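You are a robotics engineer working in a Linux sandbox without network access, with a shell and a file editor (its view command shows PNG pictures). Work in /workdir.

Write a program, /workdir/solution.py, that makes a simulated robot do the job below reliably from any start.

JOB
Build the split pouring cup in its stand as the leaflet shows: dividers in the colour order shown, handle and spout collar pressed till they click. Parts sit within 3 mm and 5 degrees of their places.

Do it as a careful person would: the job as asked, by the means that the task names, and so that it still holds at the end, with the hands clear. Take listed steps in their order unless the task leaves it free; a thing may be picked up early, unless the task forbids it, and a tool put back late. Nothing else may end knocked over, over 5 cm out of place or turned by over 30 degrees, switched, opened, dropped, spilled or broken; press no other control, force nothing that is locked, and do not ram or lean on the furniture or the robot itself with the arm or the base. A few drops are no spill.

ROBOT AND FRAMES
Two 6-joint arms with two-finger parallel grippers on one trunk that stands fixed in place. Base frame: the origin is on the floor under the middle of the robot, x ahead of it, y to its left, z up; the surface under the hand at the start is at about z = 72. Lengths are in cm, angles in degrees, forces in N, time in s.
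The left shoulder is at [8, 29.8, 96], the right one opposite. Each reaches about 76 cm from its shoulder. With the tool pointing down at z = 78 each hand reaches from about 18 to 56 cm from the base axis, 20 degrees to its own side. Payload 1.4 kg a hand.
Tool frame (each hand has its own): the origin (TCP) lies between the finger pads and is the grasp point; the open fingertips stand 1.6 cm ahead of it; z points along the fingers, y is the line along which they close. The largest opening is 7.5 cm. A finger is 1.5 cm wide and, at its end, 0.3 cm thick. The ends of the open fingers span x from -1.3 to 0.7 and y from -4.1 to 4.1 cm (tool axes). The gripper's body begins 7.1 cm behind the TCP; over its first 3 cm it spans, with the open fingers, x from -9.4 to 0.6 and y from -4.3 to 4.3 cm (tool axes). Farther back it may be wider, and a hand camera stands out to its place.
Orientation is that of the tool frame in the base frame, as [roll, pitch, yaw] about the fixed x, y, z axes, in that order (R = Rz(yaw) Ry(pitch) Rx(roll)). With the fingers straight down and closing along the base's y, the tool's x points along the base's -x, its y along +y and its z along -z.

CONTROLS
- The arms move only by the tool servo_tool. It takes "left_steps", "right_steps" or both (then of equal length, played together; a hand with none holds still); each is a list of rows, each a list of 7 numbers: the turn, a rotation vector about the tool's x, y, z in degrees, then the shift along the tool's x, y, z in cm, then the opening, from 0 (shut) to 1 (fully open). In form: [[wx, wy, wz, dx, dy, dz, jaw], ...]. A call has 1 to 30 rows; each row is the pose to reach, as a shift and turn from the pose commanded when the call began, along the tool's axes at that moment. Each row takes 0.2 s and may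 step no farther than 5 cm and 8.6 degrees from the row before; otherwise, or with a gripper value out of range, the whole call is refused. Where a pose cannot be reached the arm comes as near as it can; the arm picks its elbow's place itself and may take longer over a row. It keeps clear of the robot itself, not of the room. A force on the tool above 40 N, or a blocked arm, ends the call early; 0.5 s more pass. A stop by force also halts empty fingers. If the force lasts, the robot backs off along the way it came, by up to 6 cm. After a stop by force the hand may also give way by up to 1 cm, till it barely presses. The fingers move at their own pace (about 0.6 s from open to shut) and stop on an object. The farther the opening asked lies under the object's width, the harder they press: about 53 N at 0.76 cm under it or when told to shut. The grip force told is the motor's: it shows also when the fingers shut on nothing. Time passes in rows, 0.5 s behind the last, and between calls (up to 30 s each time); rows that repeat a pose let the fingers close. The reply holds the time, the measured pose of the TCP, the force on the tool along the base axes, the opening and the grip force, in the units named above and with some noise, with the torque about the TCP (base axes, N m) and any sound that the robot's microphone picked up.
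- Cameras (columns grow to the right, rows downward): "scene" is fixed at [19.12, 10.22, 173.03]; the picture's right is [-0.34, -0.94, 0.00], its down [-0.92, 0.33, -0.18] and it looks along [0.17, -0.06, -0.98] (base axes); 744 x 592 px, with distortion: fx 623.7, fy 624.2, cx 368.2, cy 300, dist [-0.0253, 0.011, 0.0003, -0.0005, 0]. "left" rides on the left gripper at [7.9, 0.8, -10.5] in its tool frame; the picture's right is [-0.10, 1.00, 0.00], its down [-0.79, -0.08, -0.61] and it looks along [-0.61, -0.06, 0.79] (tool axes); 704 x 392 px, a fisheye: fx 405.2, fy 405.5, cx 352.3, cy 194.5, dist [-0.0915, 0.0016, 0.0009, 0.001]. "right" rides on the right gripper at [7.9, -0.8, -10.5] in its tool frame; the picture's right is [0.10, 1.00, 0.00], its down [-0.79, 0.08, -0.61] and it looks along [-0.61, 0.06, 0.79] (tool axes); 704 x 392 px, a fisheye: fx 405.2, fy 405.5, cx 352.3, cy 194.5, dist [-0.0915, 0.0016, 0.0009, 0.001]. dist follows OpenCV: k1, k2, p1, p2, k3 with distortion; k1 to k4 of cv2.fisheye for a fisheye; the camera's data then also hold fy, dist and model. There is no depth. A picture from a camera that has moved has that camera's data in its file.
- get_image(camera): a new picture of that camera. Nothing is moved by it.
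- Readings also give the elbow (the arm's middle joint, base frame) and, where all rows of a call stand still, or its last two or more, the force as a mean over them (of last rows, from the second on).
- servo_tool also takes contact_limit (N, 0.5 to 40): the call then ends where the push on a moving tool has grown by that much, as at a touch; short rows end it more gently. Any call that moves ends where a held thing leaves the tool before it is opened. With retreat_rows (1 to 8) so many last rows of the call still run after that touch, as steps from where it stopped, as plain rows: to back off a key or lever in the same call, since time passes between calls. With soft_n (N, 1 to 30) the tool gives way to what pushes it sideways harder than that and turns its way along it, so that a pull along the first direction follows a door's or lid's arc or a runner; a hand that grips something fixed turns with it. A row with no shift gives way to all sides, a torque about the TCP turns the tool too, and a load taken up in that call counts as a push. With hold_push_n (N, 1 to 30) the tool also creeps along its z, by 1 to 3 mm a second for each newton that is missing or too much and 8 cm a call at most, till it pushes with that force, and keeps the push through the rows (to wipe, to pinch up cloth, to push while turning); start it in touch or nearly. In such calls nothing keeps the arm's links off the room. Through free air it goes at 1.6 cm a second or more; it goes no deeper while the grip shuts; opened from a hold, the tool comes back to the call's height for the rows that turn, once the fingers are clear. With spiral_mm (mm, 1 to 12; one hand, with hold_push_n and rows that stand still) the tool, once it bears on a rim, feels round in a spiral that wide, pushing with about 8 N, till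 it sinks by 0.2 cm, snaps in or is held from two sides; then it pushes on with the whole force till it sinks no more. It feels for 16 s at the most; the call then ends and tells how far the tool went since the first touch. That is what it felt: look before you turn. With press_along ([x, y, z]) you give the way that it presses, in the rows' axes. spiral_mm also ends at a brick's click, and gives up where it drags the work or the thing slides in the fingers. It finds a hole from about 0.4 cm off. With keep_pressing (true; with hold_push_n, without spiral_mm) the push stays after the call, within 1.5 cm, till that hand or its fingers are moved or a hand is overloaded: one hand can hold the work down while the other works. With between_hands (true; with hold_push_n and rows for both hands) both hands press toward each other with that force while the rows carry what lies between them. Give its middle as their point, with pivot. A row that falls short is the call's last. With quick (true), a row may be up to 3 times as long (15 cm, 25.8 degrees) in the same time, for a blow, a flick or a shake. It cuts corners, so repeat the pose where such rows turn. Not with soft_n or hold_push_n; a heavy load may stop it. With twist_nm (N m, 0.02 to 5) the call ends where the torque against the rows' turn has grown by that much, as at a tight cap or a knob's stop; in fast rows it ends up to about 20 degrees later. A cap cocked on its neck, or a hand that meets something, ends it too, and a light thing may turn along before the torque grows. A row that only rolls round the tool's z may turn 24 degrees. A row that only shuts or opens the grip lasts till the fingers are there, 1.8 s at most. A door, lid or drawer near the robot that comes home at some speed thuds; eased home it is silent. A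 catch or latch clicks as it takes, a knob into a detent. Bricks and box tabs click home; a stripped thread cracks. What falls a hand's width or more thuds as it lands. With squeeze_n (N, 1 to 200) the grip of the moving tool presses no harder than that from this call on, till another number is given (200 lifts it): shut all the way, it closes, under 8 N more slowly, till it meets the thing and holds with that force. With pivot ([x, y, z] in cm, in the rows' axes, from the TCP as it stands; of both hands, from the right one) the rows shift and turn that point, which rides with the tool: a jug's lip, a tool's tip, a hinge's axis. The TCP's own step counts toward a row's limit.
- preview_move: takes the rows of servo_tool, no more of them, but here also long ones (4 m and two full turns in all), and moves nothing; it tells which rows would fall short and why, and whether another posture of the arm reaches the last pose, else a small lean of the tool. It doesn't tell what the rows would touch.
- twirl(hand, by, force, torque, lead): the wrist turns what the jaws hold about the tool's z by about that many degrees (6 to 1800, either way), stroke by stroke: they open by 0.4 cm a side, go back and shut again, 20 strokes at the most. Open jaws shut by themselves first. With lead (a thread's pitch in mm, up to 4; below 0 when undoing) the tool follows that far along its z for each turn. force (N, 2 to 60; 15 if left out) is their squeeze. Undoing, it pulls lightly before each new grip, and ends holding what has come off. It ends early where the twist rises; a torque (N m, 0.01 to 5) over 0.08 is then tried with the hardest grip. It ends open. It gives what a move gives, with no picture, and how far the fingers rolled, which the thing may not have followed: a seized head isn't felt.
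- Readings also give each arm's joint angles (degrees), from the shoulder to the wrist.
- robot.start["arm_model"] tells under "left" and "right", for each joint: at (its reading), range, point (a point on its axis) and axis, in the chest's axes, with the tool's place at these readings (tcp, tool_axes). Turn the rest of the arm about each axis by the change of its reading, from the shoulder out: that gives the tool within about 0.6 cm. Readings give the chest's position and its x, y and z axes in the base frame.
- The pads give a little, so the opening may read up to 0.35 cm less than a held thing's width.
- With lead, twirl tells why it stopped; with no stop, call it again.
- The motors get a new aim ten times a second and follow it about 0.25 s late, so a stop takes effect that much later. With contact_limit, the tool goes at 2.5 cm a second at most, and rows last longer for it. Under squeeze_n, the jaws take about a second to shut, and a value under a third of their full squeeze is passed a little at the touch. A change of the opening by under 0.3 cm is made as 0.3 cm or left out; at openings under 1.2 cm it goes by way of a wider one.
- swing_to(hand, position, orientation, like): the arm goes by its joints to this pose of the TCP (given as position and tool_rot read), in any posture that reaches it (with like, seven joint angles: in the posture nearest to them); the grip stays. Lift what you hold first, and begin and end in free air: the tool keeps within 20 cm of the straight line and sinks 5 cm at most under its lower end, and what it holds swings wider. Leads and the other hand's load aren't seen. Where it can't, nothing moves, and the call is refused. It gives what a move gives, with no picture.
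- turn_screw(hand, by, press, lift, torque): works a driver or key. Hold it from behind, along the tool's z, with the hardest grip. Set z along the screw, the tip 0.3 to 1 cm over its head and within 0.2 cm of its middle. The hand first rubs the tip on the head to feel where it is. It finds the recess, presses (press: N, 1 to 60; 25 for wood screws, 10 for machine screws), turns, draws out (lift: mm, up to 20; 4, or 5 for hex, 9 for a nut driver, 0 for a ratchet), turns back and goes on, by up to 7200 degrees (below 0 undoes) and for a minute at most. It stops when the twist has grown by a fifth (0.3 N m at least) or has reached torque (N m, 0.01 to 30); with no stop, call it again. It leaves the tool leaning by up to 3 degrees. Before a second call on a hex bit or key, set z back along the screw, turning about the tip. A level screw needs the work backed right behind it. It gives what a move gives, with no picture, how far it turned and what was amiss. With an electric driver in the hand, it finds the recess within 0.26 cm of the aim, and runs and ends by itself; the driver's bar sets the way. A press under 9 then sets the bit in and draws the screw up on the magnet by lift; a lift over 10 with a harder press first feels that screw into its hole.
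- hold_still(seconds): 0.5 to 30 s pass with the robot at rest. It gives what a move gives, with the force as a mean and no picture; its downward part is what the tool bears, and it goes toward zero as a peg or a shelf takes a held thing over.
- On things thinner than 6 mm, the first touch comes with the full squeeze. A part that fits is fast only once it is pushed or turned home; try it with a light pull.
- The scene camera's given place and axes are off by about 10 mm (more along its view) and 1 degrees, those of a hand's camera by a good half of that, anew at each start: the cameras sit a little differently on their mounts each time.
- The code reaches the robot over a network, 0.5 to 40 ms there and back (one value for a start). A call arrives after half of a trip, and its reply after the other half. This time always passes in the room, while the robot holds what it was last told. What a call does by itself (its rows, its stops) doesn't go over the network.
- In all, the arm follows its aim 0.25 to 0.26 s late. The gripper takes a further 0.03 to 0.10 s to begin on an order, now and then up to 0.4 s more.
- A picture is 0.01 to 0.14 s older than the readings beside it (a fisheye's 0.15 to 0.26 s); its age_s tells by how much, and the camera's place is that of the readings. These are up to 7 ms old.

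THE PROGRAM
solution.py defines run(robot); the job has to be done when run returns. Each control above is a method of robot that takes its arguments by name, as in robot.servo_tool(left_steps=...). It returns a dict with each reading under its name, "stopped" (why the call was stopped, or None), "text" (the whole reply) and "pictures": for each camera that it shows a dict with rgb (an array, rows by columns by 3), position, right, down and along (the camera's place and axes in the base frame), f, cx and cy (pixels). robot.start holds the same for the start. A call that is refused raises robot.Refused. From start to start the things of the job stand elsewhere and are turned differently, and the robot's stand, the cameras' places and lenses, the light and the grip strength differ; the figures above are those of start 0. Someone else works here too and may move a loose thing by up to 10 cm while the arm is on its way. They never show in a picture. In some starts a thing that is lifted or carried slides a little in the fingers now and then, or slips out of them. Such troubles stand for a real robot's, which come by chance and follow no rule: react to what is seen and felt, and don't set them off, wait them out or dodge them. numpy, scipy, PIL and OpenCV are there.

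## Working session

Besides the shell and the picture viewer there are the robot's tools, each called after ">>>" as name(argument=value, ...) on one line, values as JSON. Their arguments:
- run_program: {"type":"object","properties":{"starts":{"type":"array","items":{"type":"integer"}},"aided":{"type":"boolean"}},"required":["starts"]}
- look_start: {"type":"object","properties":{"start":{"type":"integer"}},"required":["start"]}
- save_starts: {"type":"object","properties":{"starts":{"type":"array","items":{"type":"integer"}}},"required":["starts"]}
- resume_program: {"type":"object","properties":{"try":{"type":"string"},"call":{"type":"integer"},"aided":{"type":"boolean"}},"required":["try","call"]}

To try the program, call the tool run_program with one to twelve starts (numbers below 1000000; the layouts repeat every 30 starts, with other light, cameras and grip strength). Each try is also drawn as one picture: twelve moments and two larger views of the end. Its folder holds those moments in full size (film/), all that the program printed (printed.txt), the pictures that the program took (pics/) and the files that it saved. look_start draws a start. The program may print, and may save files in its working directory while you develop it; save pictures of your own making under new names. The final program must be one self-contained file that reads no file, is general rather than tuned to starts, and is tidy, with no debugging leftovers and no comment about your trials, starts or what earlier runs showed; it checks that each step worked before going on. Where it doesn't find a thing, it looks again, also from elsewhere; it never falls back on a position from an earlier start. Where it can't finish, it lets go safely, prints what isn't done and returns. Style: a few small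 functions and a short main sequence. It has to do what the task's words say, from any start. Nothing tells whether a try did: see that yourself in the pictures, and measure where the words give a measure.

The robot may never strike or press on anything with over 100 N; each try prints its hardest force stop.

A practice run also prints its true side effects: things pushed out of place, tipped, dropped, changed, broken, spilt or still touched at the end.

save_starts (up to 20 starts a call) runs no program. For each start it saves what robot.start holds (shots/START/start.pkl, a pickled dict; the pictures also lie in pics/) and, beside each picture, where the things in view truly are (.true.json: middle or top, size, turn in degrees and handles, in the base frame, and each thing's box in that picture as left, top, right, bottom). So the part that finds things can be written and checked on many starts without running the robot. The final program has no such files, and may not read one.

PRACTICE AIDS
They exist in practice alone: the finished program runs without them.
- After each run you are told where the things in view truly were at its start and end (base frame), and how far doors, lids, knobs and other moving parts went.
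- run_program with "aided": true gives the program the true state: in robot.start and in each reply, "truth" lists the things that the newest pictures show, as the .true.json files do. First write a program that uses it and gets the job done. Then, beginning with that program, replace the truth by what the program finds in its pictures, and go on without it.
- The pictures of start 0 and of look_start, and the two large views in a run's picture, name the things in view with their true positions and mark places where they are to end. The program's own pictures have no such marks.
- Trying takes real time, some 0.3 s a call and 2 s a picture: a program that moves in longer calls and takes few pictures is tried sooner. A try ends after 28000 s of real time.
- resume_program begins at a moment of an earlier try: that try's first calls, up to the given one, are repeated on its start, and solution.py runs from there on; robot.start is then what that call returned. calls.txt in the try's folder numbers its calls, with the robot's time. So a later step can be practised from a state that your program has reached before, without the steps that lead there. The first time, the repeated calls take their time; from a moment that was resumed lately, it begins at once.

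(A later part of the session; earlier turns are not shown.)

```bash
cd /workdir; cat src/c_*.py src/d_*.py
```

```text
# ---------------------------------------------------------------- vision

class Picture:
    """A fisheye picture of a hand camera."""

    def __init__(self, data, arm):
        self.arm, self.reading = arm, arm.reading
        self.rgb = np.float32(data['rgb'])
        self.size = np.array(self.rgb.shape[1::-1])
        self.focal = np.array([data['f'], data['fy']], np.float32)
        self.centre = np.array([data['cx'], data['cy']], np.float32)
        self.lens = np.float32(data['dist'])
        self.light = cv2.GaussianBlur((self.rgb / 128) ** 2.2, (0, 0), 0.5)
        logs = np.log(cv2.GaussianBlur(self.rgb, (0, 0), 0.9) + 8)
        chroma = logs[..., ::2] - logs[..., 1:2]
        grey = norm(chroma, axis=2) < np.percentile(norm(chroma, axis=2), 60)
        self.chroma = chroma - np.median(chroma[grey], axis=0)
        self.blockers, self.around, self.maps = [], [], {}

    @property
    def tool(self):
        return self.arm.forward(self.reading + self.arm.offsets)

    def project(self, points):
        r = np.hypot(points[..., 0], points[..., 1]) + 1e-9
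        angle = np.arctan2(r, points[..., 2])
        bent = angle * (1 + angle ** 2 * np.polyval(self.lens[::-1], angle ** 2))
        return points[..., :2] * (bent / r)[..., None] * self.focal + self.centre

    def likeness(self, tint):
        """How well each pixel matches a colour, from 0 to 1."""
        if tint is None:
            return np.ones(self.rgb.shape[:2], np.float32)
        if tint not in self.maps:
            off = self.chroma - np.float32(tint)
            along = off @ np.float32(unit(np.array(tint)))
            across = ((off ** 2).sum(2) - along ** 2) / (0.08 + 0.2 * norm(tint)) ** 2
            along /= 0.6 * norm(tint) + 0.03
            self.maps[tint] = np.exp(-0.5 * (across ** 2 + along ** 4)).astype(np.float32)
        return self.maps[tint]

    def edge_maps(self, tint):
        """For twelve directions, at half size: how near an edge of a thing of that colour is."""
        if ('edges', tint) not in self.maps:
            soft = cv2.GaussianBlur(self.rgb, (0, 0), 1.2)
            gx, gy = cv2.Sobel(soft, -1, 1, 0) / 8, cv2.Sobel(soft, -1, 0, 1) / 8
            xx, xy, yy = (cv2.GaussianBlur(p.mean(2), (0, 0), 1) for p in (gx * gx, gx * gy, gy * gy))
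            strength = 1 - np.exp(-(np.hypot(xx - yy, 2 * xy) ** 0.5 - 0.5).clip(0) / 2)
            strength *= cv2.dilate(self.likeness(tint), np.ones((5, 5)))
            strength, angle = strength[::2, ::2], 0.5 * np.arctan2(2 * xy, xx - yy)[::2, ::2]
            maps = np.array([
                cv2.GaussianBlur(cv2.dilate(strength * np.cos(angle - a) ** 16, np.ones((3, 3))), (0, 0), 1.3)
                for a in np.float32(np.arange(12) * np.pi / 12)])
            self.maps['edges', tint] = np.pad(maps - maps.mean(0), ((0, 0), (1, 1), (1, 1)))
        return self.maps['edges', tint]

    def visible(self, shape, T, blockers=()):
        """Indices of the shape's edge points in plain view; T maps it into the camera's frame."""
        points = apply(T, shape.points)
        pixels = self.project(points)
        seen = np.flatnonzero((points[:, 2] > 1) & ((pixels > 3) & (pixels < self.size - 4)).all(1))
        seen = seen[self.unhidden(points[seen], [b for b in [*self.blockers, *blockers] if b[0] is not shape])]
        return seen[~shape.hides(shape.points[seen], inv(T)[:3, 3])]

    def unhidden(self, points, blockers):
        seen = np.arange(len(points))
        for shape, place in blockers:
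            back = inv(place)
            seen = seen[~shape.hides(apply(back, points[seen]), back[:3, 3], 0.08)]
        return seen

    def outline(self, shape, T, seen):
        """Pixels and normals of these edge points."""
        pixels = self.project(apply(T, shape.points[seen]))
        along = unit(self.project(apply(T, shape.points[seen] + 0.01 * shape.ways[seen])) - pixels)
        return pixels, along[:, ::-1] * [-1, 1]

    def sides(self, shape, T, seen):
        """Whether the shape's colour is to be expected on either side of these edge points."""
        if shape.tint == GREY:
            return np.zeros((2, len(seen), 1), bool)
        eye = inv(T)[:3, 3]
        rays = shape.points[seen] - eye
        across = unit(np.cross(rays, shape.ways[seen])) * 0.3 / self.focal[0]
        return np.array([shape.hides(eye + 90 * (unit(rays) + k * across), eye, 0) for k in (-1, 1)])[..., None]

    def edges(self, pixels, normals, reach, likeness, sides):
        """Offsets and strengths of the clearest edges met along each normal."""
        steps = np.arange(-reach - 2, reach + 2.1, 0.5)
        sideways = np.arange(-4, 5, 2)[:, None] * normals[:, None, None, ::-1] * [1, -1]
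        grid = pixels[:, None, None] + steps[:, None, None] * normals[:, None, None] + sideways
        grid = np.float32(grid).reshape(len(pixels), -1, 2)
        light, match = (
            cv2.remap(image, grid, None, cv2.INTER_CUBIC, borderMode=cv2.BORDER_REPLICATE)
            .reshape(len(pixels), len(steps), 5, -1).mean(2) for image in (self.light, likeness))
        slope = norm(light[:, 2:] - light[:, :-2], axis=2)
        a, b, c = slope[:, 2:-4], slope[:, 3:-3], slope[:, 4:-2]
        contrast = 34 * b / (light[:, 4:-4].max(2).clip(0) + 0.01) ** 0.55
        strength = (1 - np.exp(-(contrast - 0.7).clip(0) / 2.5)) * (b >= a) * (b > c)
        match = np.array([match[:, :-8, 0], match[:, 8:, 0]]).clip(0, 1)
        strength *= np.where(sides.any(0), np.where(sides, match, 1 - 0.6 * match).min(0), match.max(0))
        offsets = steps[4:-4] + 0.25 * (a - c) / np.minimum(a - 2 * b + c, -1e-6)
        best = np.argsort(-strength, axis=1)[:, :2 + int(reach) // 2]
        return np.take_along_axis(offsets, best, 1), np.take_along_axis(strength, best, 1)


def linearise(picture, shape, T, blockers, reach):
    """Edge offsets round the shape's outline, and how a twist of the shape changes them."""
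    seen = picture.visible(shape, T, blockers)
    if len(seen) < 4:
        return np.zeros((1, 6)), np.zeros((1, 2 + int(reach) // 2)), np.zeros((1, 2 + int(reach) // 2))
    pixels, normals = picture.outline(shape, T, seen)
    shifted = [picture.project(apply(T @ moved(d), shape.points[seen])) for d in 0.01 * np.eye(6)]
    slopes = np.stack([((s - pixels) * normals).sum(1) / 0.01 for s in shifted], 1)
    return (slopes, *picture.edges(pixels, normals, reach, picture.likeness(shape.tint), picture.sides(shape, T, seen)))


def align(slopes, offsets, strengths, starts, mean, cov, widths):
    """Lets each starting twist settle on the edges; gives the best one, its information and score."""
    prior, x = inv(cov), starts
    outer = (slopes[:, :, None] * slopes[:, None, :]).reshape(len(slopes), -1)
    for width in widths:
        pull = strengths * np.exp(-0.5 * ((offsets - (x @ slopes.T)[..., None]) / width) ** 2)
        share = pull / (pull.sum(2, keepdims=True) + 0.3) / (2 * width) ** 2
        info = (share.sum(2) @ outer).reshape(-1, 6, 6)
        x = np.linalg.solve(info + prior, ((share * offsets).sum(2) @ slopes + prior @ mean)[..., None])[..., 0]
    support = pull.max(2).sum(1)
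    best = np.argmax(support - (((x - mean) @ prior) * (x - mean)).sum(1))
    return x[best], info[best] + prior, support[best]


class Sighting:
    """A fitted pose, its covariance, and how many of the edge points in view bear it out."""

    def __init__(self, T, cov, support=0.0, count=0):
        self.T, self.cov, self.support, self.count, self.score = T, cov, support, count, support / max(count, 20)


def fit(shape, views, guess, cov, start=None):
    """Fits a shape to pictures. A view is (picture, map from the guess's frame to the camera, blockers)."""
    T, random = guess if start is None else start, np.random.default_rng(0)
    for reach, tries, widths in ((9, 40, (2.5, 2, 2, 1.5, 1.5, 1.2, 1, 1)), (4, 12, (1.5, 1.2, 1, 1, 0.8, 0.8)),
                                 (2, 1, (0.8, 0.7, 0.7, 0.7))):
        parts = [linearise(picture, shape, to_camera @ T, blockers, reach) for picture, to_camera, blockers in views]
        slopes, offsets, strengths = (np.vstack(p) for p in zip(*parts))
        near = inv(inv(cov) + slopes.T @ slopes / len(slopes) * 20 / reach ** 2)
        starts = random.multivariate_normal(np.zeros(6), near, tries) * (np.arange(tries) > 0)[:, None]
        x, info, support = align(slopes, offsets, strengths, starts, twist_of(inv(T) @ guess), cov, widths)
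        T = T @ moved(x)
    return Sighting(T, inv(info), support, len(slopes))


def rank(shape, view, T, moves):
    """A rough score for each of many small moves of the shape from the pose T."""
    picture, to_camera, blockers = view
    seen = picture.visible(shape, to_camera @ T, blockers)
    if len(seen) < 10:
        return np.zeros(len(moves))
    some = seen[::1 + len(seen) // 120]
    normals = picture.outline(shape, to_camera @ T, some)[1]
    channel = np.round(np.arctan2(normals[:, 1], normals[:, 0]) * 12 / np.pi).astype(int) % 12
    points = apply(np.float32(to_camera @ T @ moves), shape.points[some])
    maps = picture.edge_maps(shape.tint)
    cells = (picture.project(points) / 2 + 1.5).astype(int).clip(0, np.array(maps.shape[:0:-1]) - 1)
    return maps[channel, cells[..., 1], cells[..., 0]].mean(1) * len(seen) ** 0.5


def scatter(cov, count, seed=0):
    twists = np.random.default_rng(seed).multivariate_normal(np.zeros(6), cov, count)
    return moved(twists * (np.arange(count) > 0)[:, None])


def locate(shape, views, guess, cov, tries=4):
    """Like fit, for a guess that may be off by many pixels."""
    moves, found = scatter(cov * 1.5, 5000), []
    for k in np.argsort(-sum(rank(shape, view, guess, moves) for view in views))[:tries]:
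        T = guess @ moves[k]
        for seed, shrink in enumerate((0.2, 0.05)):
            closer = scatter(cov * shrink, 600, seed)
            T = T @ closer[np.argmax(sum(rank(shape, view, T, closer) for view in views))]
        found.append(fit(shape, views, guess, cov, start=T))
    return max(found, key=lambda sighting: sighting.support)


def search(shape, view, near, radius, yaws):
    """The likeliest poses of a shape that stands on the table within a radius of a place."""
    picture, to_camera, _ = view
    cells = np.arange(-(radius // 8), radius // 8 + 1) * 8
    grid = pose([(x, y, 0) for x in np.arange(-6, 6.1) for y in np.arange(-6, 6.1) if np.hypot(x, y) < 5.7])
    rough = []
    for x, y in itertools.product(near[0] + cells, near[1] + cells):
        middle = apply(to_camera, (x, y, TABLE + shape.centre[2]))
        if norm(middle) < 70 and (abs(picture.project(middle) / picture.size - 0.5) < 0.55).all():
            for T in pose((x, y, TABLE)) @ turned(2, yaws):
                scores = rank(shape, view, T, grid)
                rough.append((scores.max(), T @ grid[scores.argmax()]))
    distinct = []
    for _, T in sorted(rough, key=lambda r: -r[0])[:80]:
        if all(norm(twist_of(inv(T) @ other) / [3, 3, 3, 20, 20, 20]) > 1 for other in distinct):
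            distinct.append(T)
    found = [locate(shape, [view], T, spread((0.8, 0.8, 1), (2.5, 2.5, 4)), 1) for T in distinct[:8]]
    return sorted(found, key=lambda sighting: -sighting.support * sighting.score)
# ---------------------------------------------------------------- arms
# Joints: heading, shoulder, elbow, wrist pitch, wrist yaw, roll (degrees).

UPPER_ARM, FOREARM, ELBOW_BEND, WRIST_LINK = 26.4, 25.22, 13.76, 7.39
WRIST = np.array([-4.4, 0, -16.62])
LINKS = np.array([(0, 0, 0), (2, 0, 0), (0, 0, UPPER_ARM), (0, 0, FOREARM), (0, 0, WRIST_LINK), (0, 0, 0)])
AXES = np.array([(0, 0, 1), (0, 1, 0), (0, 1, 0), (0, 1, 0), (-1, 0, 0), (0, 0, -1)])
LOWEST, HIGHEST = np.array([-110, -40, 30, -70, -65, -115]), np.array([110, 105, 150, 76, 65, 115])
FRICTION = np.array([0.2, 0.75, 0.45, 0.5, 0.28, 0.3])  # degrees by which a joint trails its command
STIFFNESS = np.radians([8000, 8000, 8000, 1000, 1000, 1000])  # N cm per degree
DOWN = turned(1, 180)
REST = np.array([0, -10, 95, 65, 0, 0])
OPENING = 7.5
MOUNTS = {'left': pose((7.95, 0.78, -10.48), (-28.45, -31.38, 91.78)),
          'right': pose((7.95, -0.78, -10.48), (-30.6, -27.7, 81.05))}


class Trouble(Exception):
    """A step did not work out."""


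def chain(base, joints):
    """The pose of each link, and last of the tool."""
    links = [pose(base)]
    for offset, axis, angle in zip(LINKS, AXES, np.moveaxis(joints + [0, 0, -ELBOW_BEND, ELBOW_BEND, 0, 0], -1, 0)):
        links.append(links[-1] @ pose(offset, np.multiply.outer(angle, axis)))
    return links[1:] + [links[-1] @ pose(-WRIST)]


def inverse(base, T):
    """Joint angles for tool poses. Out of reach, the elbow angle falls below its limit."""
    wrist = T[..., :3, 3] + T[..., :3, :3] @ WRIST - base
    heading = np.arctan2(wrist[..., 1], wrist[..., 0])
    c, s, M = np.cos(heading)[..., None], np.sin(heading)[..., None], T[..., :3, :3] * [-1, 1, -1]
    out, side = c * M[..., 0, :] + s * M[..., 1, :], c * M[..., 1, :] - s * M[..., 0, :]
    pitch = np.arctan2(out[..., 2], M[..., 2, 2]) + np.pi
    r = np.hypot(wrist[..., 0], wrist[..., 1]) - LINKS[1, 0] - WRIST_LINK * np.sin(pitch)
    z = wrist[..., 2] - WRIST_LINK * np.cos(pitch)
    cosine = (r ** 2 + z ** 2 - UPPER_ARM ** 2 - FOREARM ** 2) / (2 * UPPER_ARM * FOREARM)
    bend = np.arccos(cosine.clip(-1, 1)) - (cosine - 1).clip(0)
    shoulder = np.arctan2(r, z) - np.arctan2(FOREARM * np.sin(bend), UPPER_ARM + FOREARM * np.cos(bend))
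    elbow = bend + np.radians(ELBOW_BEND)
    return np.degrees(np.stack([heading, shoulder, elbow, pitch - shoulder - elbow,
                                -np.arcsin(side[..., 2].clip(-1, 1)), np.arctan2(side[..., 0], side[..., 1])], -1))


def slack(joints):
    """Degrees left to the nearest joint limit."""
    return np.minimum(joints - LOWEST, HIGHEST - joints).min(-1)


class Arm:
    """One arm, driven by joint angles that allow for its friction and for the errors of its readings."""

    def __init__(self, robot, side):
        self.robot, self.side = robot, side
        self.base = np.array([6, 30 if side == 'left' else -30, 96])
        self.offsets, self.sag, self.friction = np.zeros(6), np.zeros(6), FRICTION.copy()
        self.jaw, self.held, self.grip, self.clicked = OPENING, None, None, False
        self.note(robot.start)
        self.command = self.reading
        self.mount = self.find_mount(Picture(robot.start['pictures'][side], self))
        self.look(robot.start)

    def note(self, reply):
        self.text, self.width = reply['text'], reply[self.side + '_width']
        self.clicked |= 'snap' in self.text
        axes = Rotation.from_euler('xyz', reply[self.side + '_tool_rot'], degrees=True).as_matrix()
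        self.reading = inverse(self.base, frame(reply[self.side + '_position'], axes))

    def find_mount(self, picture):
        """How the camera sits, from the open fingers in its picture."""
        guess = inv(MOUNTS[self.side])
        views = [(picture, np.eye(4), [(PALM, guess)])]
        return inv(locate(fingers(OPENING), views, guess, carried(spread(0.5, 0.4), inv(guess))).T)

    @property
    def joints(self):
        return self.reading + self.offsets

    @property
    def tool(self):
        return self.forward(self.joints)

    @property
    def empty(self):
        return self.width < max(0.04, self.grasp.thickness - 0.7)

    def forward(self, joints):
        return chain(self.base, joints)[-1]

    def solve(self, T):
        return inverse(self.base, T)

    def hand(self, T, width=None):
        """The shapes that ride with the tool, and their poses."""
        parts = [(HAND, T), (fingers(round(self.width if width is None else width, 1)), T)]
        return parts + [(SHAPES[self.held], T @ inv(self.grip))] if self.held else parts

    def bulk(self, joints=None, width=None):
        links = chain(self.base, self.joints if joints is None else joints)
        return self.hand(links[-1], width) + [(FOREARM_SHAPE, links[2]), (WRIST_SHAPE, links[3])]

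    def send(self, commands, **options):
        """Plays rows of joint commands. Gives the reason of a stop, if there was one."""
        ends = np.array([self.command, *commands])
        tools = self.forward(ends)
        counts = 1 + norm(twist_of(inv(tools[:-1]) @ tools[1:]) / [4.5, 4.5, 4.5, 8, 8, 8], axis=1).astype(int)
        commands = np.vstack([np.linspace(a, b, n + 1)[1:] for a, b, n in zip(ends, ends[1:], counts)])
        for rows in np.split(commands, range(30, len(commands), 30)):
            steps = twist_of(inv(self.forward(self.command)) @ self.forward(rows))
            steps = [[*step[3:], *step[:3], self.jaw / OPENING] for step in steps.tolist()]
            reply = self.robot.servo_tool(**{self.side + '_steps': steps}, **options)
            self.note(reply)
            stopped = reply['stopped'] or ('out of reach' if 'out of reach' in self.text else None)
            self.command = self.reading if stopped else rows[-1]
            if self.held and self.empty:
                raise Trouble(f'the {self.held} has slipped out')
            if stopped:
                return stopped

    def bearing(self, joints, force, point):
        """How far the commands must lie beyond the joint angles for a force at a point."""
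        links = np.array(chain(self.base, joints)[:6])
        axes = (links[:, :3, :3] @ AXES[..., None])[..., 0]
        return np.cross(axes, point - links[:, :3, 3]) @ force / STIFFNESS

    def follow(self, path, free=True, extra=0.0, **options):
        """Goes through joint angles. In free air it learns how far the joints trail."""
        move = path[-1] - self.joints
        way = (move / 0.08).round().clip(-1, 1)
        commands = path - self.offsets + self.sag + way * self.friction + extra
        stopped = self.send([*commands, commands[-1]], **options)
        if free:
            if stopped or norm(twist_of(inv(self.tool) @ self.forward(path[-1])) / np.repeat((2.2, 6), 3)) > 1:
                self.send([self.reading + self.sag])
                raise Trouble(f'the {self.side} arm was held up')
            short = (path[-1] - self.joints).clip(-1, 1) * abs(way)
            self.sag = (self.sag + 0.32 * short).clip(-2, 2)
            gain = np.where(abs(move) < 2, 0.25, 0.1)
            self.friction = (self.friction + gain * short * way).clip(0.3 * FRICTION, 2 * FRICTION)
        return stopped

    def shares(self, a, b, pace):
        """Eased steps from one set of joint angles to another, of about so many cm a row at the most."""
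        tools = self.forward(np.linspace(a, b, 9))
        steps = twist_of(inv(tools[:-1]) @ tools[1:])
        count = int(11 * max(norm(steps[:, :3], axis=1).max(), norm(steps[:, 3:], axis=1).max() / 1.8) / pace) + 1
        even = np.arange(1, count + 1) / count
        return even - 0.35 * np.sin(2 * np.pi * even) / (2 * np.pi)

    def swing(self, joints):
        self.follow(self.joints + self.shares(self.joints, joints, 3.0)[:, None] * (joints - self.joints))

    def line(self, T, pace=1.5, **options):
        path = self.solve(between(self.tool, T, self.shares(self.joints, self.solve(T), pace)))
        if slack(path).min() < -8:
            raise Trouble(f'the {self.side} arm cannot reach')
        return self.follow(path, **options)

    def settle(self, T, tolerance=0.1, point=(0, 0, 0)):
        """Corrects until a point that rides with the tool is where the pose T puts it."""
        for attempt in range(12):
            self.line(T)
            error = norm((apply(self.tool, point) - apply(T, point)) * [1, 1, 0.5])
            if error < tolerance + 0.04 * max(attempt - 4, 0):
                return
            if error > 0.7 and attempt > 3:
                break
        raise Trouble(f'the {self.side} arm does not get to its place')

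    def coax(self, T, point=(0, 0, 0), pace=1.5):
        """Like settle, where the tool may touch something: it insists only a little."""
        extra = np.zeros(6)
        for _ in range(4):
            self.line(T, pace, free=False, extra=extra)
            if norm(apply(self.tool, point) - apply(T, point)) < 0.15:
                return
            extra = (extra + 0.6 * (self.solve(T) - self.joints)).clip(-0.7, 0.7)

    def set_jaw(self, width, **options):
        self.jaw = width
        self.send([self.command] * 3, **options)

    def look(self, reply=None):
        self.picture = Picture((reply or self.robot.get_image(camera=self.side))['pictures'][self.side], self)
        self.picture.blockers = [(fingers(round(self.width, 1)), inv(self.mount)), (PALM, inv(self.mount))]
        return self.picture
```

```bash
cd /workdir; cat src/e_*.py src/f_*.py
```

```text
# ---------------------------------------------------------------- the bench

class Bench:
    """Where the things are, and how the two arms move among them and look at them."""

    def __init__(self, robot):
        self.arms = [Arm(robot, 'left'), Arm(robot, 'right')]
        self.random = np.random.default_rng(0)
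        self.seats = {}  # name: (the thing it sits in or None, its pose there)
        self.tracks = {}  # name: its sightings since it last moved, as (arm, joint readings, pose seen from the tool)
        self.history = []  # all tracks of things on the table
        self.furniture, self.unseen = list(FURNITURE), []  # both are kept clear of
        self.ground, self.refound = None, None  # the frame of the bare table top; the thing last searched for anew

    def other(self, arm):
        return self.arms[arm is self.arms[0]]

    def place(self, name):
        parent, T = self.seats[name]
        return self.place(parent) @ T if parent else T

    def put(self, name, T, parent=None):
        self.seats[name] = parent, T
        self.tracks[name] = []
        if name in LEVELS and not parent:
            self.history.append((name, self.tracks[name]))

    def children(self, name):
        return [other for other, (parent, _) in self.seats.items() if parent == name]

    def ensemble(self, name):
        """The shape by which a thing is known from afar: with all that sits in it."""
        solids = [apply(self.seats[child][1], solid) for child in self.children(name) for solid in SHAPES[child].solids]
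        return Shape(SHAPES[name].solids + solids, step=0.9) if solids else PRINT if name == 'leaflet' else SHAPES[name]

    def things(self, *without):
        return [(SHAPES[name], self.place(name)) for name, (parent, _) in self.seats.items()
                if name not in without and (parent is None or parent in self.seats)]

    def obstacles(self, arm):
        return self.things() + self.furniture + self.unseen + self.other(arm).bulk()

    def look(self, arm):
        picture = arm.look()
        picture.around = self.other(arm).bulk()
        return picture

    def view(self, picture, *without):
        to_camera = inv(picture.tool @ picture.arm.mount)
        return picture, to_camera, [(shape, to_camera @ T) for shape, T in self.things(*without) + picture.around]

    def doubt(self, picture, T):
        """Covariance of where a thing at the pose T shows, from the errors of the arm's readings."""
        count = sum(seer is picture.arm for _, track in self.history for seer, _, _ in track)
        return carried(spread(0.35, 0.8 + 3 / (1 + count)), inv(T) @ picture.tool)

    def sight(self, picture, name, shift=0.3, angle=1.0, least=0.28):
        """Fits a thing near where it should be, and remembers what was seen."""
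        guess = self.place(name)
        cov = self.doubt(picture, guess) + spread((shift, shift, 0.3), (0.3, 0.3, angle))
        found = locate(SHAPES[name], [self.view(picture, name)], guess, cov)
        if found.score < least or found.support < 35 or norm((found.T - guess)[:2, 3]) > 2.5:
            return None
        self.record(name, [(picture, found)])
        return found

    def record(self, name, sightings):
        self.tracks[name] += [(picture.arm, picture.reading, inv(picture.tool) @ found.T) for picture, found in sightings]
        self.calibrate()
        self.shift(name, upright(sightings[-1][0].tool @ self.tracks[name][-1][2], SHAPES[name].centre))

    def shift(self, name, T):
        parent = self.seats[name][0]
        self.seats[name] = parent, inv(self.place(parent)) @ T if parent else T

    def calibrate(self):
        """Finds the errors of the joint readings: each thing stands level, and in one place from every side."""
        tracks = [(name, track) for name, track in self.history if track]
        arms, readings, seen = zip(*(sighting for _, track in tracks for sighting in track))
        sides, readings, seen = np.array([self.arms.index(arm) for arm in arms]), np.array(readings), np.array(seen)
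        bases = np.array([arm.base for arm in arms])
        groups = np.repeat(np.arange(len(tracks)), [len(track) for _, track in tracks])
        levels, firsts = np.array([LEVELS[name] for name, _ in tracks])[groups], np.searchsorted(groups, groups)
        mean = (groups[:, None] == groups) / np.bincount(groups)[groups, None]
        noise = (norm(seen[:, :3, 3] - MOUNTS['left'][:3, 3], axis=1, keepdims=True) / 24).clip(1) ** 1.5

        def errors(offsets):
            places = chain(bases, readings + offsets.reshape(2, 6)[sides])[-1] @ seen
            flat = np.c_[places[:, :2, 3] / 0.25, yaw_of(inv(places[firsts]) @ places) / 0.6]
            misses = np.c_[flat - mean @ flat, (places[:, 2, 3] - levels) / 0.3, np.degrees(places[:, 2, :2]) / 0.6]
            return np.r_[offsets / np.tile([0.5, 0.7, 0.7, 2.5, 2.5, 2.5], 2), np.arcsinh(misses / noise).ravel()]

        best = least_squares(errors, np.r_[self.arms[0].offsets, self.arms[1].offsets], ftol=1e-3).x
        self.arms[0].offsets, self.arms[1].offsets = best[:6], best[6:]

    def make_room(self, arm, joints):
        """Sends the other arm to rest if it is near any of these sets of joint angles."""
        other = self.other(arm)
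        if not other.held and clearance(arm.bulk(joints), other.bulk()).min() < 3 and abs(other.joints - REST).max() > 5:
            self.travel(other, REST)

    def route(self, arm, goal):
        """A short way to these joint angles that keeps clear of everything, or None."""
        ends, obstacles = np.array([arm.joints, goal]), self.obstacles(arm)
        tools, room = arm.forward(ends), clearance(arm.bulk(ends), obstacles)

        def clear(path):
            gone = norm(arm.forward(path)[:, None, :3, 3] - tools[:, :3, 3], axis=2)
            return clearance(arm.bulk(path), obstacles, 3.0) >= (room - 0.15 * abs(room) + 0.15 * gone).min(1).clip(None, 3)

        size = self.random.uniform(2, 24, (70, 2))
        shifts = self.random.normal((0, 0, 0.6), (0.3, 0.3, 0.35), (70, 2, 3)) * size[..., None]
        near = arm.solve(pose(shifts) @ tools @ raised(-self.random.uniform(0, size / 2))).reshape(-1, 6)
        far = self.random.dirichlet((0.6, 0.6, 0.6), 100) @ [*ends, REST] + self.random.normal(0, 12, (100, 6))
        stops = np.clip(np.vstack([near, far]), LOWEST + 3, HIGHEST - 3)
        stops = np.vstack([ends, stops[clear(stops)]])
        lengths, checked = norm((stops[:, None] - stops) * [1, 1, 1, 0.5, 0.5, 0.3], axis=2) + 12, set()
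        for _ in range(500):
            before, way = dijkstra(lengths, indices=1, return_predecessors=True)[1], [0]
            if before[0] < 0:
                return None
            while way[-1] != 1:
                way.append(before[way[-1]])
            for a, b in set(zip(way, way[1:])) - checked:
                checked.add((a, b))
                if not clear(np.linspace(stops[a], stops[b], 2 + int(abs(stops[a] - stops[b]).max() / 2.5))).all():
                    lengths[a, b] = lengths[b, a] = np.inf
            if np.isfinite(lengths[way[:-1], way[1:]]).all():
                return stops[way[1:]]

    def travel(self, arm, goal):
        if slack(goal) < -4:
            raise Trouble(f'the {arm.side} arm cannot reach')
        if goal is not REST:
            self.make_room(arm, goal[None])
        other, route = self.other(arm), self.route(arm, goal)
        if route is None and goal is not REST and not other.held:
            self.travel(other, REST)
            route = self.route(arm, goal)
        if route is None:
            raise Trouble(f'there is no clear way for the {arm.side} arm')
        for joints in route:
            arm.swing(joints)

    def viewpoint(self, arm, subjects, reach, apart=None, busy=()):
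        """Joint angles from which the camera has a good view of the subjects, each a (shape, pose)."""
        centre = np.mean([apply(T, shape.centre) for shape, T in subjects], 0)
        az, tilt, far, roll, up, side = self.random.uniform(
            (0, 15, reach[0], 0, -20, -25), (360, 72, reach[1], 360, 3, 25), (30000, 6)).T
        cameras = (pose(centre) @ turned(2, az) @ turned(1, 180 - tilt) @ raised(-far)
                   @ turned(2, roll) @ turned(0, up) @ turned(1, side))
        tools = cameras @ inv(arm.mount)
        joints, ways = arm.solve(tools), unit(cameras[:, :3, 3] - centre)
        merit = -0.8 * np.log(far) - abs(joints - arm.joints).max(1) / 500
        if apart is not None:
            merit += 1.2 * norm(np.cross(ways, unit(apart - centre)), axis=1).clip(0, 0.8)
        usable = np.flatnonzero(slack(joints) > 4)[:700]
        usable = usable[clearance(arm.bulk(joints[usable]), self.obstacles(arm) + list(busy)) > 3.2]
        if not len(usable):
            raise Trouble('there is no room for the camera')
        usable = usable[np.argsort(-merit[usable] - self.random.normal(0, 0.2, len(usable)))[:90]]
        scene = {id(shape): (shape, T) for shape, T in self.things() + self.other(arm).bulk() + subjects}
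        for k in usable:
            to_camera = inv(cameras[k])
            blockers = [(shape, to_camera @ T) for shape, T in [*scene.values(), *arm.hand(tools[k])[2:]]]
            merit[k] += 2.5 * np.mean([np.log(3 + len(arm.picture.visible(shape, to_camera @ T, blockers)))
                                       for shape, T in subjects])
        return joints[usable[np.argmax(merit[usable])]]

    def peer(self, arm, subjects, reach=(17, 30), **wishes):
        """Takes a picture of the subjects from a good viewpoint."""
        for farther in (0, 6, 12, 20):
            try:
                self.travel(arm, self.viewpoint(arm, subjects, (reach[0] + farther / 2, reach[1] + farther), **wishes))
                return self.look(arm)
            except Trouble:
                continue
        raise Trouble(f'the {arm.side} camera finds no place to look from')

    def glance(self, shape, T, reach=(28, 55)):
        """A picture by one of the free hands, and rather the nearer one."""
        arm = min((arm for arm in self.arms if not arm.held),
                  key=lambda arm: norm(arm.base - T[:3, 3]) + self.random.normal(0, 8))
        return self.peer(arm, [(shape, T)], reach=reach, apart=(arm.tool @ arm.mount)[:3, 3])

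    def check_hold(self, arm):
        """Finds how the part sits in the fingers."""
        guess, cov = inv(arm.grip), spread((0.3, 0.1, 0.3), (2, 3, 2))
        if arm.held in TINTS:  # a flat plate can only slide along the pads
            guess = moved(twist_of(guess @ arm.grasp.T) * (1, 0, 1, 0, 1, 0)) @ inv(arm.grasp.T)
            cov = spread((0.3, 0.05, 0.3), (0.5, 3, 0.5))
        found = locate(SHAPES[arm.held], [(arm.look(), inv(arm.mount), ())], guess, carried(cov, inv(guess)))
        if found.score < 0.25:
            raise Trouble(f'the {arm.held} is not in the hand')
        arm.grip = inv(found.T)

    def compare(self, picture, name, target, guess, cov, least=0.28):
        """The twist, with its covariance, by which a part stands off its guessed pose on the target; None if unseen."""
        found = self.sight(picture, target, least=least)
        if found:
            to_camera = inv(picture.arm.mount) @ self.tracks[target][-1][2]
            part = locate(SHAPES[name], [(picture, to_camera, self.view(picture)[2])], guess, cov)
            off = twist_of(inv(guess) @ part.T)
            if part.score > 0.24 and part.support > 12 and off @ inv(cov) @ off < 40:
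                noise = spread(0.03, (0.2, 0.2, 3 if name in TINTS else 0.2))
                return off, part.cov + carried(found.cov, inv(part.T)) + noise

    def measure(self, eye, name, target, guess, cov, count, busy=()):
        """The pose of a part on the target, from so many new viewpoints or, for 0, from where the camera is."""
        place = self.place(target)
        subjects, found, apart = [(SHAPES[name], place @ guess), (SHAPES[target], place)], [(np.zeros(6), cov)], None
        for attempt in range(5):
            picture = self.peer(eye, subjects, apart=apart, busy=busy) if count or attempt else self.look(eye)
            apart = (eye.tool @ eye.mount)[:3, 3]
            found += filter(None, [self.compare(picture, name, target, guess, 2 * cov)])
            if len(found) > max(count, 1):
                return guess @ moved(np.linalg.solve(sum(inv(c) for _, c in found), sum(inv(c) @ x for x, c in found)))
        raise Trouble(f'the {name} is not to be seen at the {target}')

    def observe(self, arm, target, busy, count):
        """The other hand watches how the held part stands to the target; both poses are corrected."""
        guess = inv(self.place(target)) @ arm.tool @ inv(arm.grip)
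        cov = carried(spread(0.4, (0.8, 2, 0.8)), arm.grip) if count else spread(0.1, 0.4)
        place = self.place(target)
        relative = self.measure(self.other(arm), arm.held, target, guess, cov, count, busy)
        place = pose(arm.tool[:3, 3] - (place @ relative @ arm.grip)[:3, 3]) @ place
        self.shift(target, place)
        arm.grip = inv(place @ relative) @ arm.tool
# ---------------------------------------------------------------- finding things

FLIP = turned(2, 180)


class Guess:
    """A place where a thing may stand, either way round, and what the pictures say to it."""

    def __init__(self, name, shape, T):
        self.shape, self.T, self.par = shape, T, 0.45 if name == 'body' else 0.3
        self.voters, self.sightings, self.evidence = set(), {}, np.zeros(2)

    def covers(self, T):
        return any(norm(twist_of(inv(self.T) @ way) / np.repeat((2.5, 8), 3)) < 1 for way in (T, T @ FLIP))

    def weigh(self, bench, picture):
        view, self.sightings[picture] = bench.view(picture), []
        if len(picture.visible(self.shape, view[1] @ self.T, view[2])) > 40:
            ways = [(T, bench.doubt(picture, T) + spread((0.6, 0.6, 0.2), (0.3, 0.3, 2))) for T in (self.T, self.T @ FLIP)]
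            first = [locate(self.shape, [view], T, cov, 2) for T, cov in ways]
            second = [fit(self.shape, [view], T, cov, other.T @ FLIP) for (T, cov), other in zip(ways, first[::-1])]
            self.sightings[picture] = [max(pair, key=self.worth) for pair in zip(first, second)]
            self.evidence += [self.worth(found) for found in self.sightings[picture]]

    def worth(self, found):
        return found.support - self.par * found.count

    def good(self):
        """The pictures that bear it out the better way round, with their sightings; the clearest comes last."""
        seen = [(picture, both[self.evidence.argmax()]) for picture, both in self.sightings.items() if both]
        return sorted((pair for pair in seen if pair[1].score > self.par + 0.04), key=lambda pair: self.worth(pair[1]))


def propose(bench, name, shape, picture, region, guesses):
    """Adds to the guesses what a search of the picture brings up."""
    for found in search(shape, bench.view(picture), *region)[:3]:
        T = pose((*apply(found.T, shape.centre * (0, 0, 1))[:2], LEVELS[name]), (0, 0, yaw_of(found.T)))
        if found.score > 0.25 and clearance([(shape, T[None])], bench.things())[0] > -1:
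            if not any(guess.covers(T) for guess in guesses):
                guesses.append(Guess(name, shape, T))
            next(guess for guess in guesses if guess.covers(T)).voters.add(picture)


def find(bench, name, album, near, radius, yaws=range(0, 360, 8)):
    """Looks for a thing on the table until pictures agree on its place and on which way round it stands."""
    shape, guesses, searched, best = bench.ensemble(name), [], [], None
    bench.seats.pop(name, None)
    for attempt in range(len(album) + 9):
        fresh = [picture for picture in album if picture not in searched]
        if best and attempt % 4 < 3:
            fresh = [picture for picture, _ in best.good()[::-1] if picture in fresh and len(best.voters) < 2]
            fresh = fresh or [bench.glance(shape, best.T)]
        fresh = fresh or [bench.glance(PATCH, pose((*near[:2] + bench.random.uniform(-1, 1, 2) * (radius - 14), TABLE)))]
        album += [] if fresh[0] in album else fresh
        searched.append(fresh[0])
        propose(bench, name, shape, fresh[0], (near, radius, np.array(yaws)), guesses)
        for guess, picture in itertools.product(guesses, album):
            if picture not in guess.sightings:
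                guess.weigh(bench, picture)
        best = max((g for g in guesses if g.evidence.max() > 30), key=lambda g: g.evidence.max(), default=None)
        print(name, attempt, len(album), [g.evidence.round().tolist() for g in guesses], best and len(best.voters))
        if best and len(best.voters) > 1 and best.evidence.max() > 100 and np.ptp(best.evidence) > 35:
            bench.put(name, best.T)
            return bench.record(name, best.good())
    raise Trouble(f'the {name} is not to be found')


def tally(picture, to_camera, blockers, spots):
    """For five groups of points, how well each shows each of the five colours."""
    points = apply(to_camera, spots.reshape(-1, 3))
    pixels = picture.project(points)
    seen = np.isin(np.arange(len(points)), picture.unhidden(points, [*picture.blockers, *blockers])) & (points[:, 2] > 1)
    matches = [cv2.remap(picture.likeness(tint), np.float32(pixels)[None], None, cv2.INTER_LINEAR)[0] * seen
               for tint in TINTS.values()]
    return np.reshape(matches, (5, 5, -1)).mean(2).T


def colours(bench, name, album, spots):
    """The colours at five groups of points on a thing, from as many pictures as it takes to be sure."""
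    shape, counts = bench.ensemble(name), np.zeros((5, 5))
    for attempt in range(len(album) + 6):
        guess = bench.place(name)
        picture = album[attempt] if attempt < len(album) else bench.glance(shape, guess)
        view = bench.view(picture, name, *bench.children(name))
        found = locate(shape, [view], guess, bench.doubt(picture, guess) + spread(0.4, 1))
        if found.score > 0.4:
            counts += tally(*view[:1], view[1] @ found.T, view[2], spots)
        ranked = sorted(itertools.permutations(range(5)), key=lambda order: -counts[range(5), order].sum())
        print(name, attempt, found.score.round(2), counts[range(5), ranked[0]], counts[range(5), ranked[0]].sum() - counts[range(5), ranked[1]].sum())
        if counts[range(5), ranked[0]].sum() > counts[range(5), ranked[1]].sum() + 1:
            return [list(TINTS)[k] for k in ranked[0]]
    raise Trouble(f'the colours of the {name} cannot be made out')


def mark_out(bench):
    """Keeps clear of all that lies behind the leaflet, and of nothing else that is unseen."""
    stand = bench.ground = bench.place('stand')
    depth = apply(inv(stand) @ bench.place('leaflet'), SHAPES['leaflet'].corners)[:, 1].max()
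    bench.furniture, bench.unseen = FURNITURE + [(HALF_SPACE, stand @ pose((0, depth, 0)))], []


def survey(bench):
    """Finds everything on the table. Gives the order of the dividers that the leaflet shows."""
    album, bench.unseen = [arm.picture for arm in bench.arms], UNSEEN
    for arm in bench.arms:
        arm.swing(REST)
        arm.set_jaw(1.0)
    for k, aim in enumerate(((50, 20), (50, 0), (68, 25), (66, 5), (62, 5), (62, -12))):
        album.insert(k, bench.peer(bench.arms[k % 2], [(PATCH, pose((*aim, TABLE)))], reach=(38, 60)))
    middle = np.array((58, 12))
    for name, T in zip([*TINTS, 'handle'], [*SLOTS, POST]):
        bench.put(name, T, 'holder')
    find(bench, 'holder', album, middle, 32)
    for name, T in zip(colours(bench, 'holder', album, apply(np.array(SLOTS), TAB)), SLOTS):
        bench.put(name, T, 'holder')
    T = bench.place('holder')
    find(bench, 'leaflet', album, apply(T, (0, 28, 0)), 24, yaw_of(T) + np.arange(-36, 37, 4))
    for name in ('collar', 'body'):
        find(bench, name, album, middle, 32)
    T = bench.place('leaflet')
    find(bench, 'stand', album, apply(T, (0, -13, 0)), 20, yaw_of(T) + np.arange(-16, 17, 4))
    mark_out(bench)
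    return colours(bench, 'leaflet', album, SWATCHES)
```

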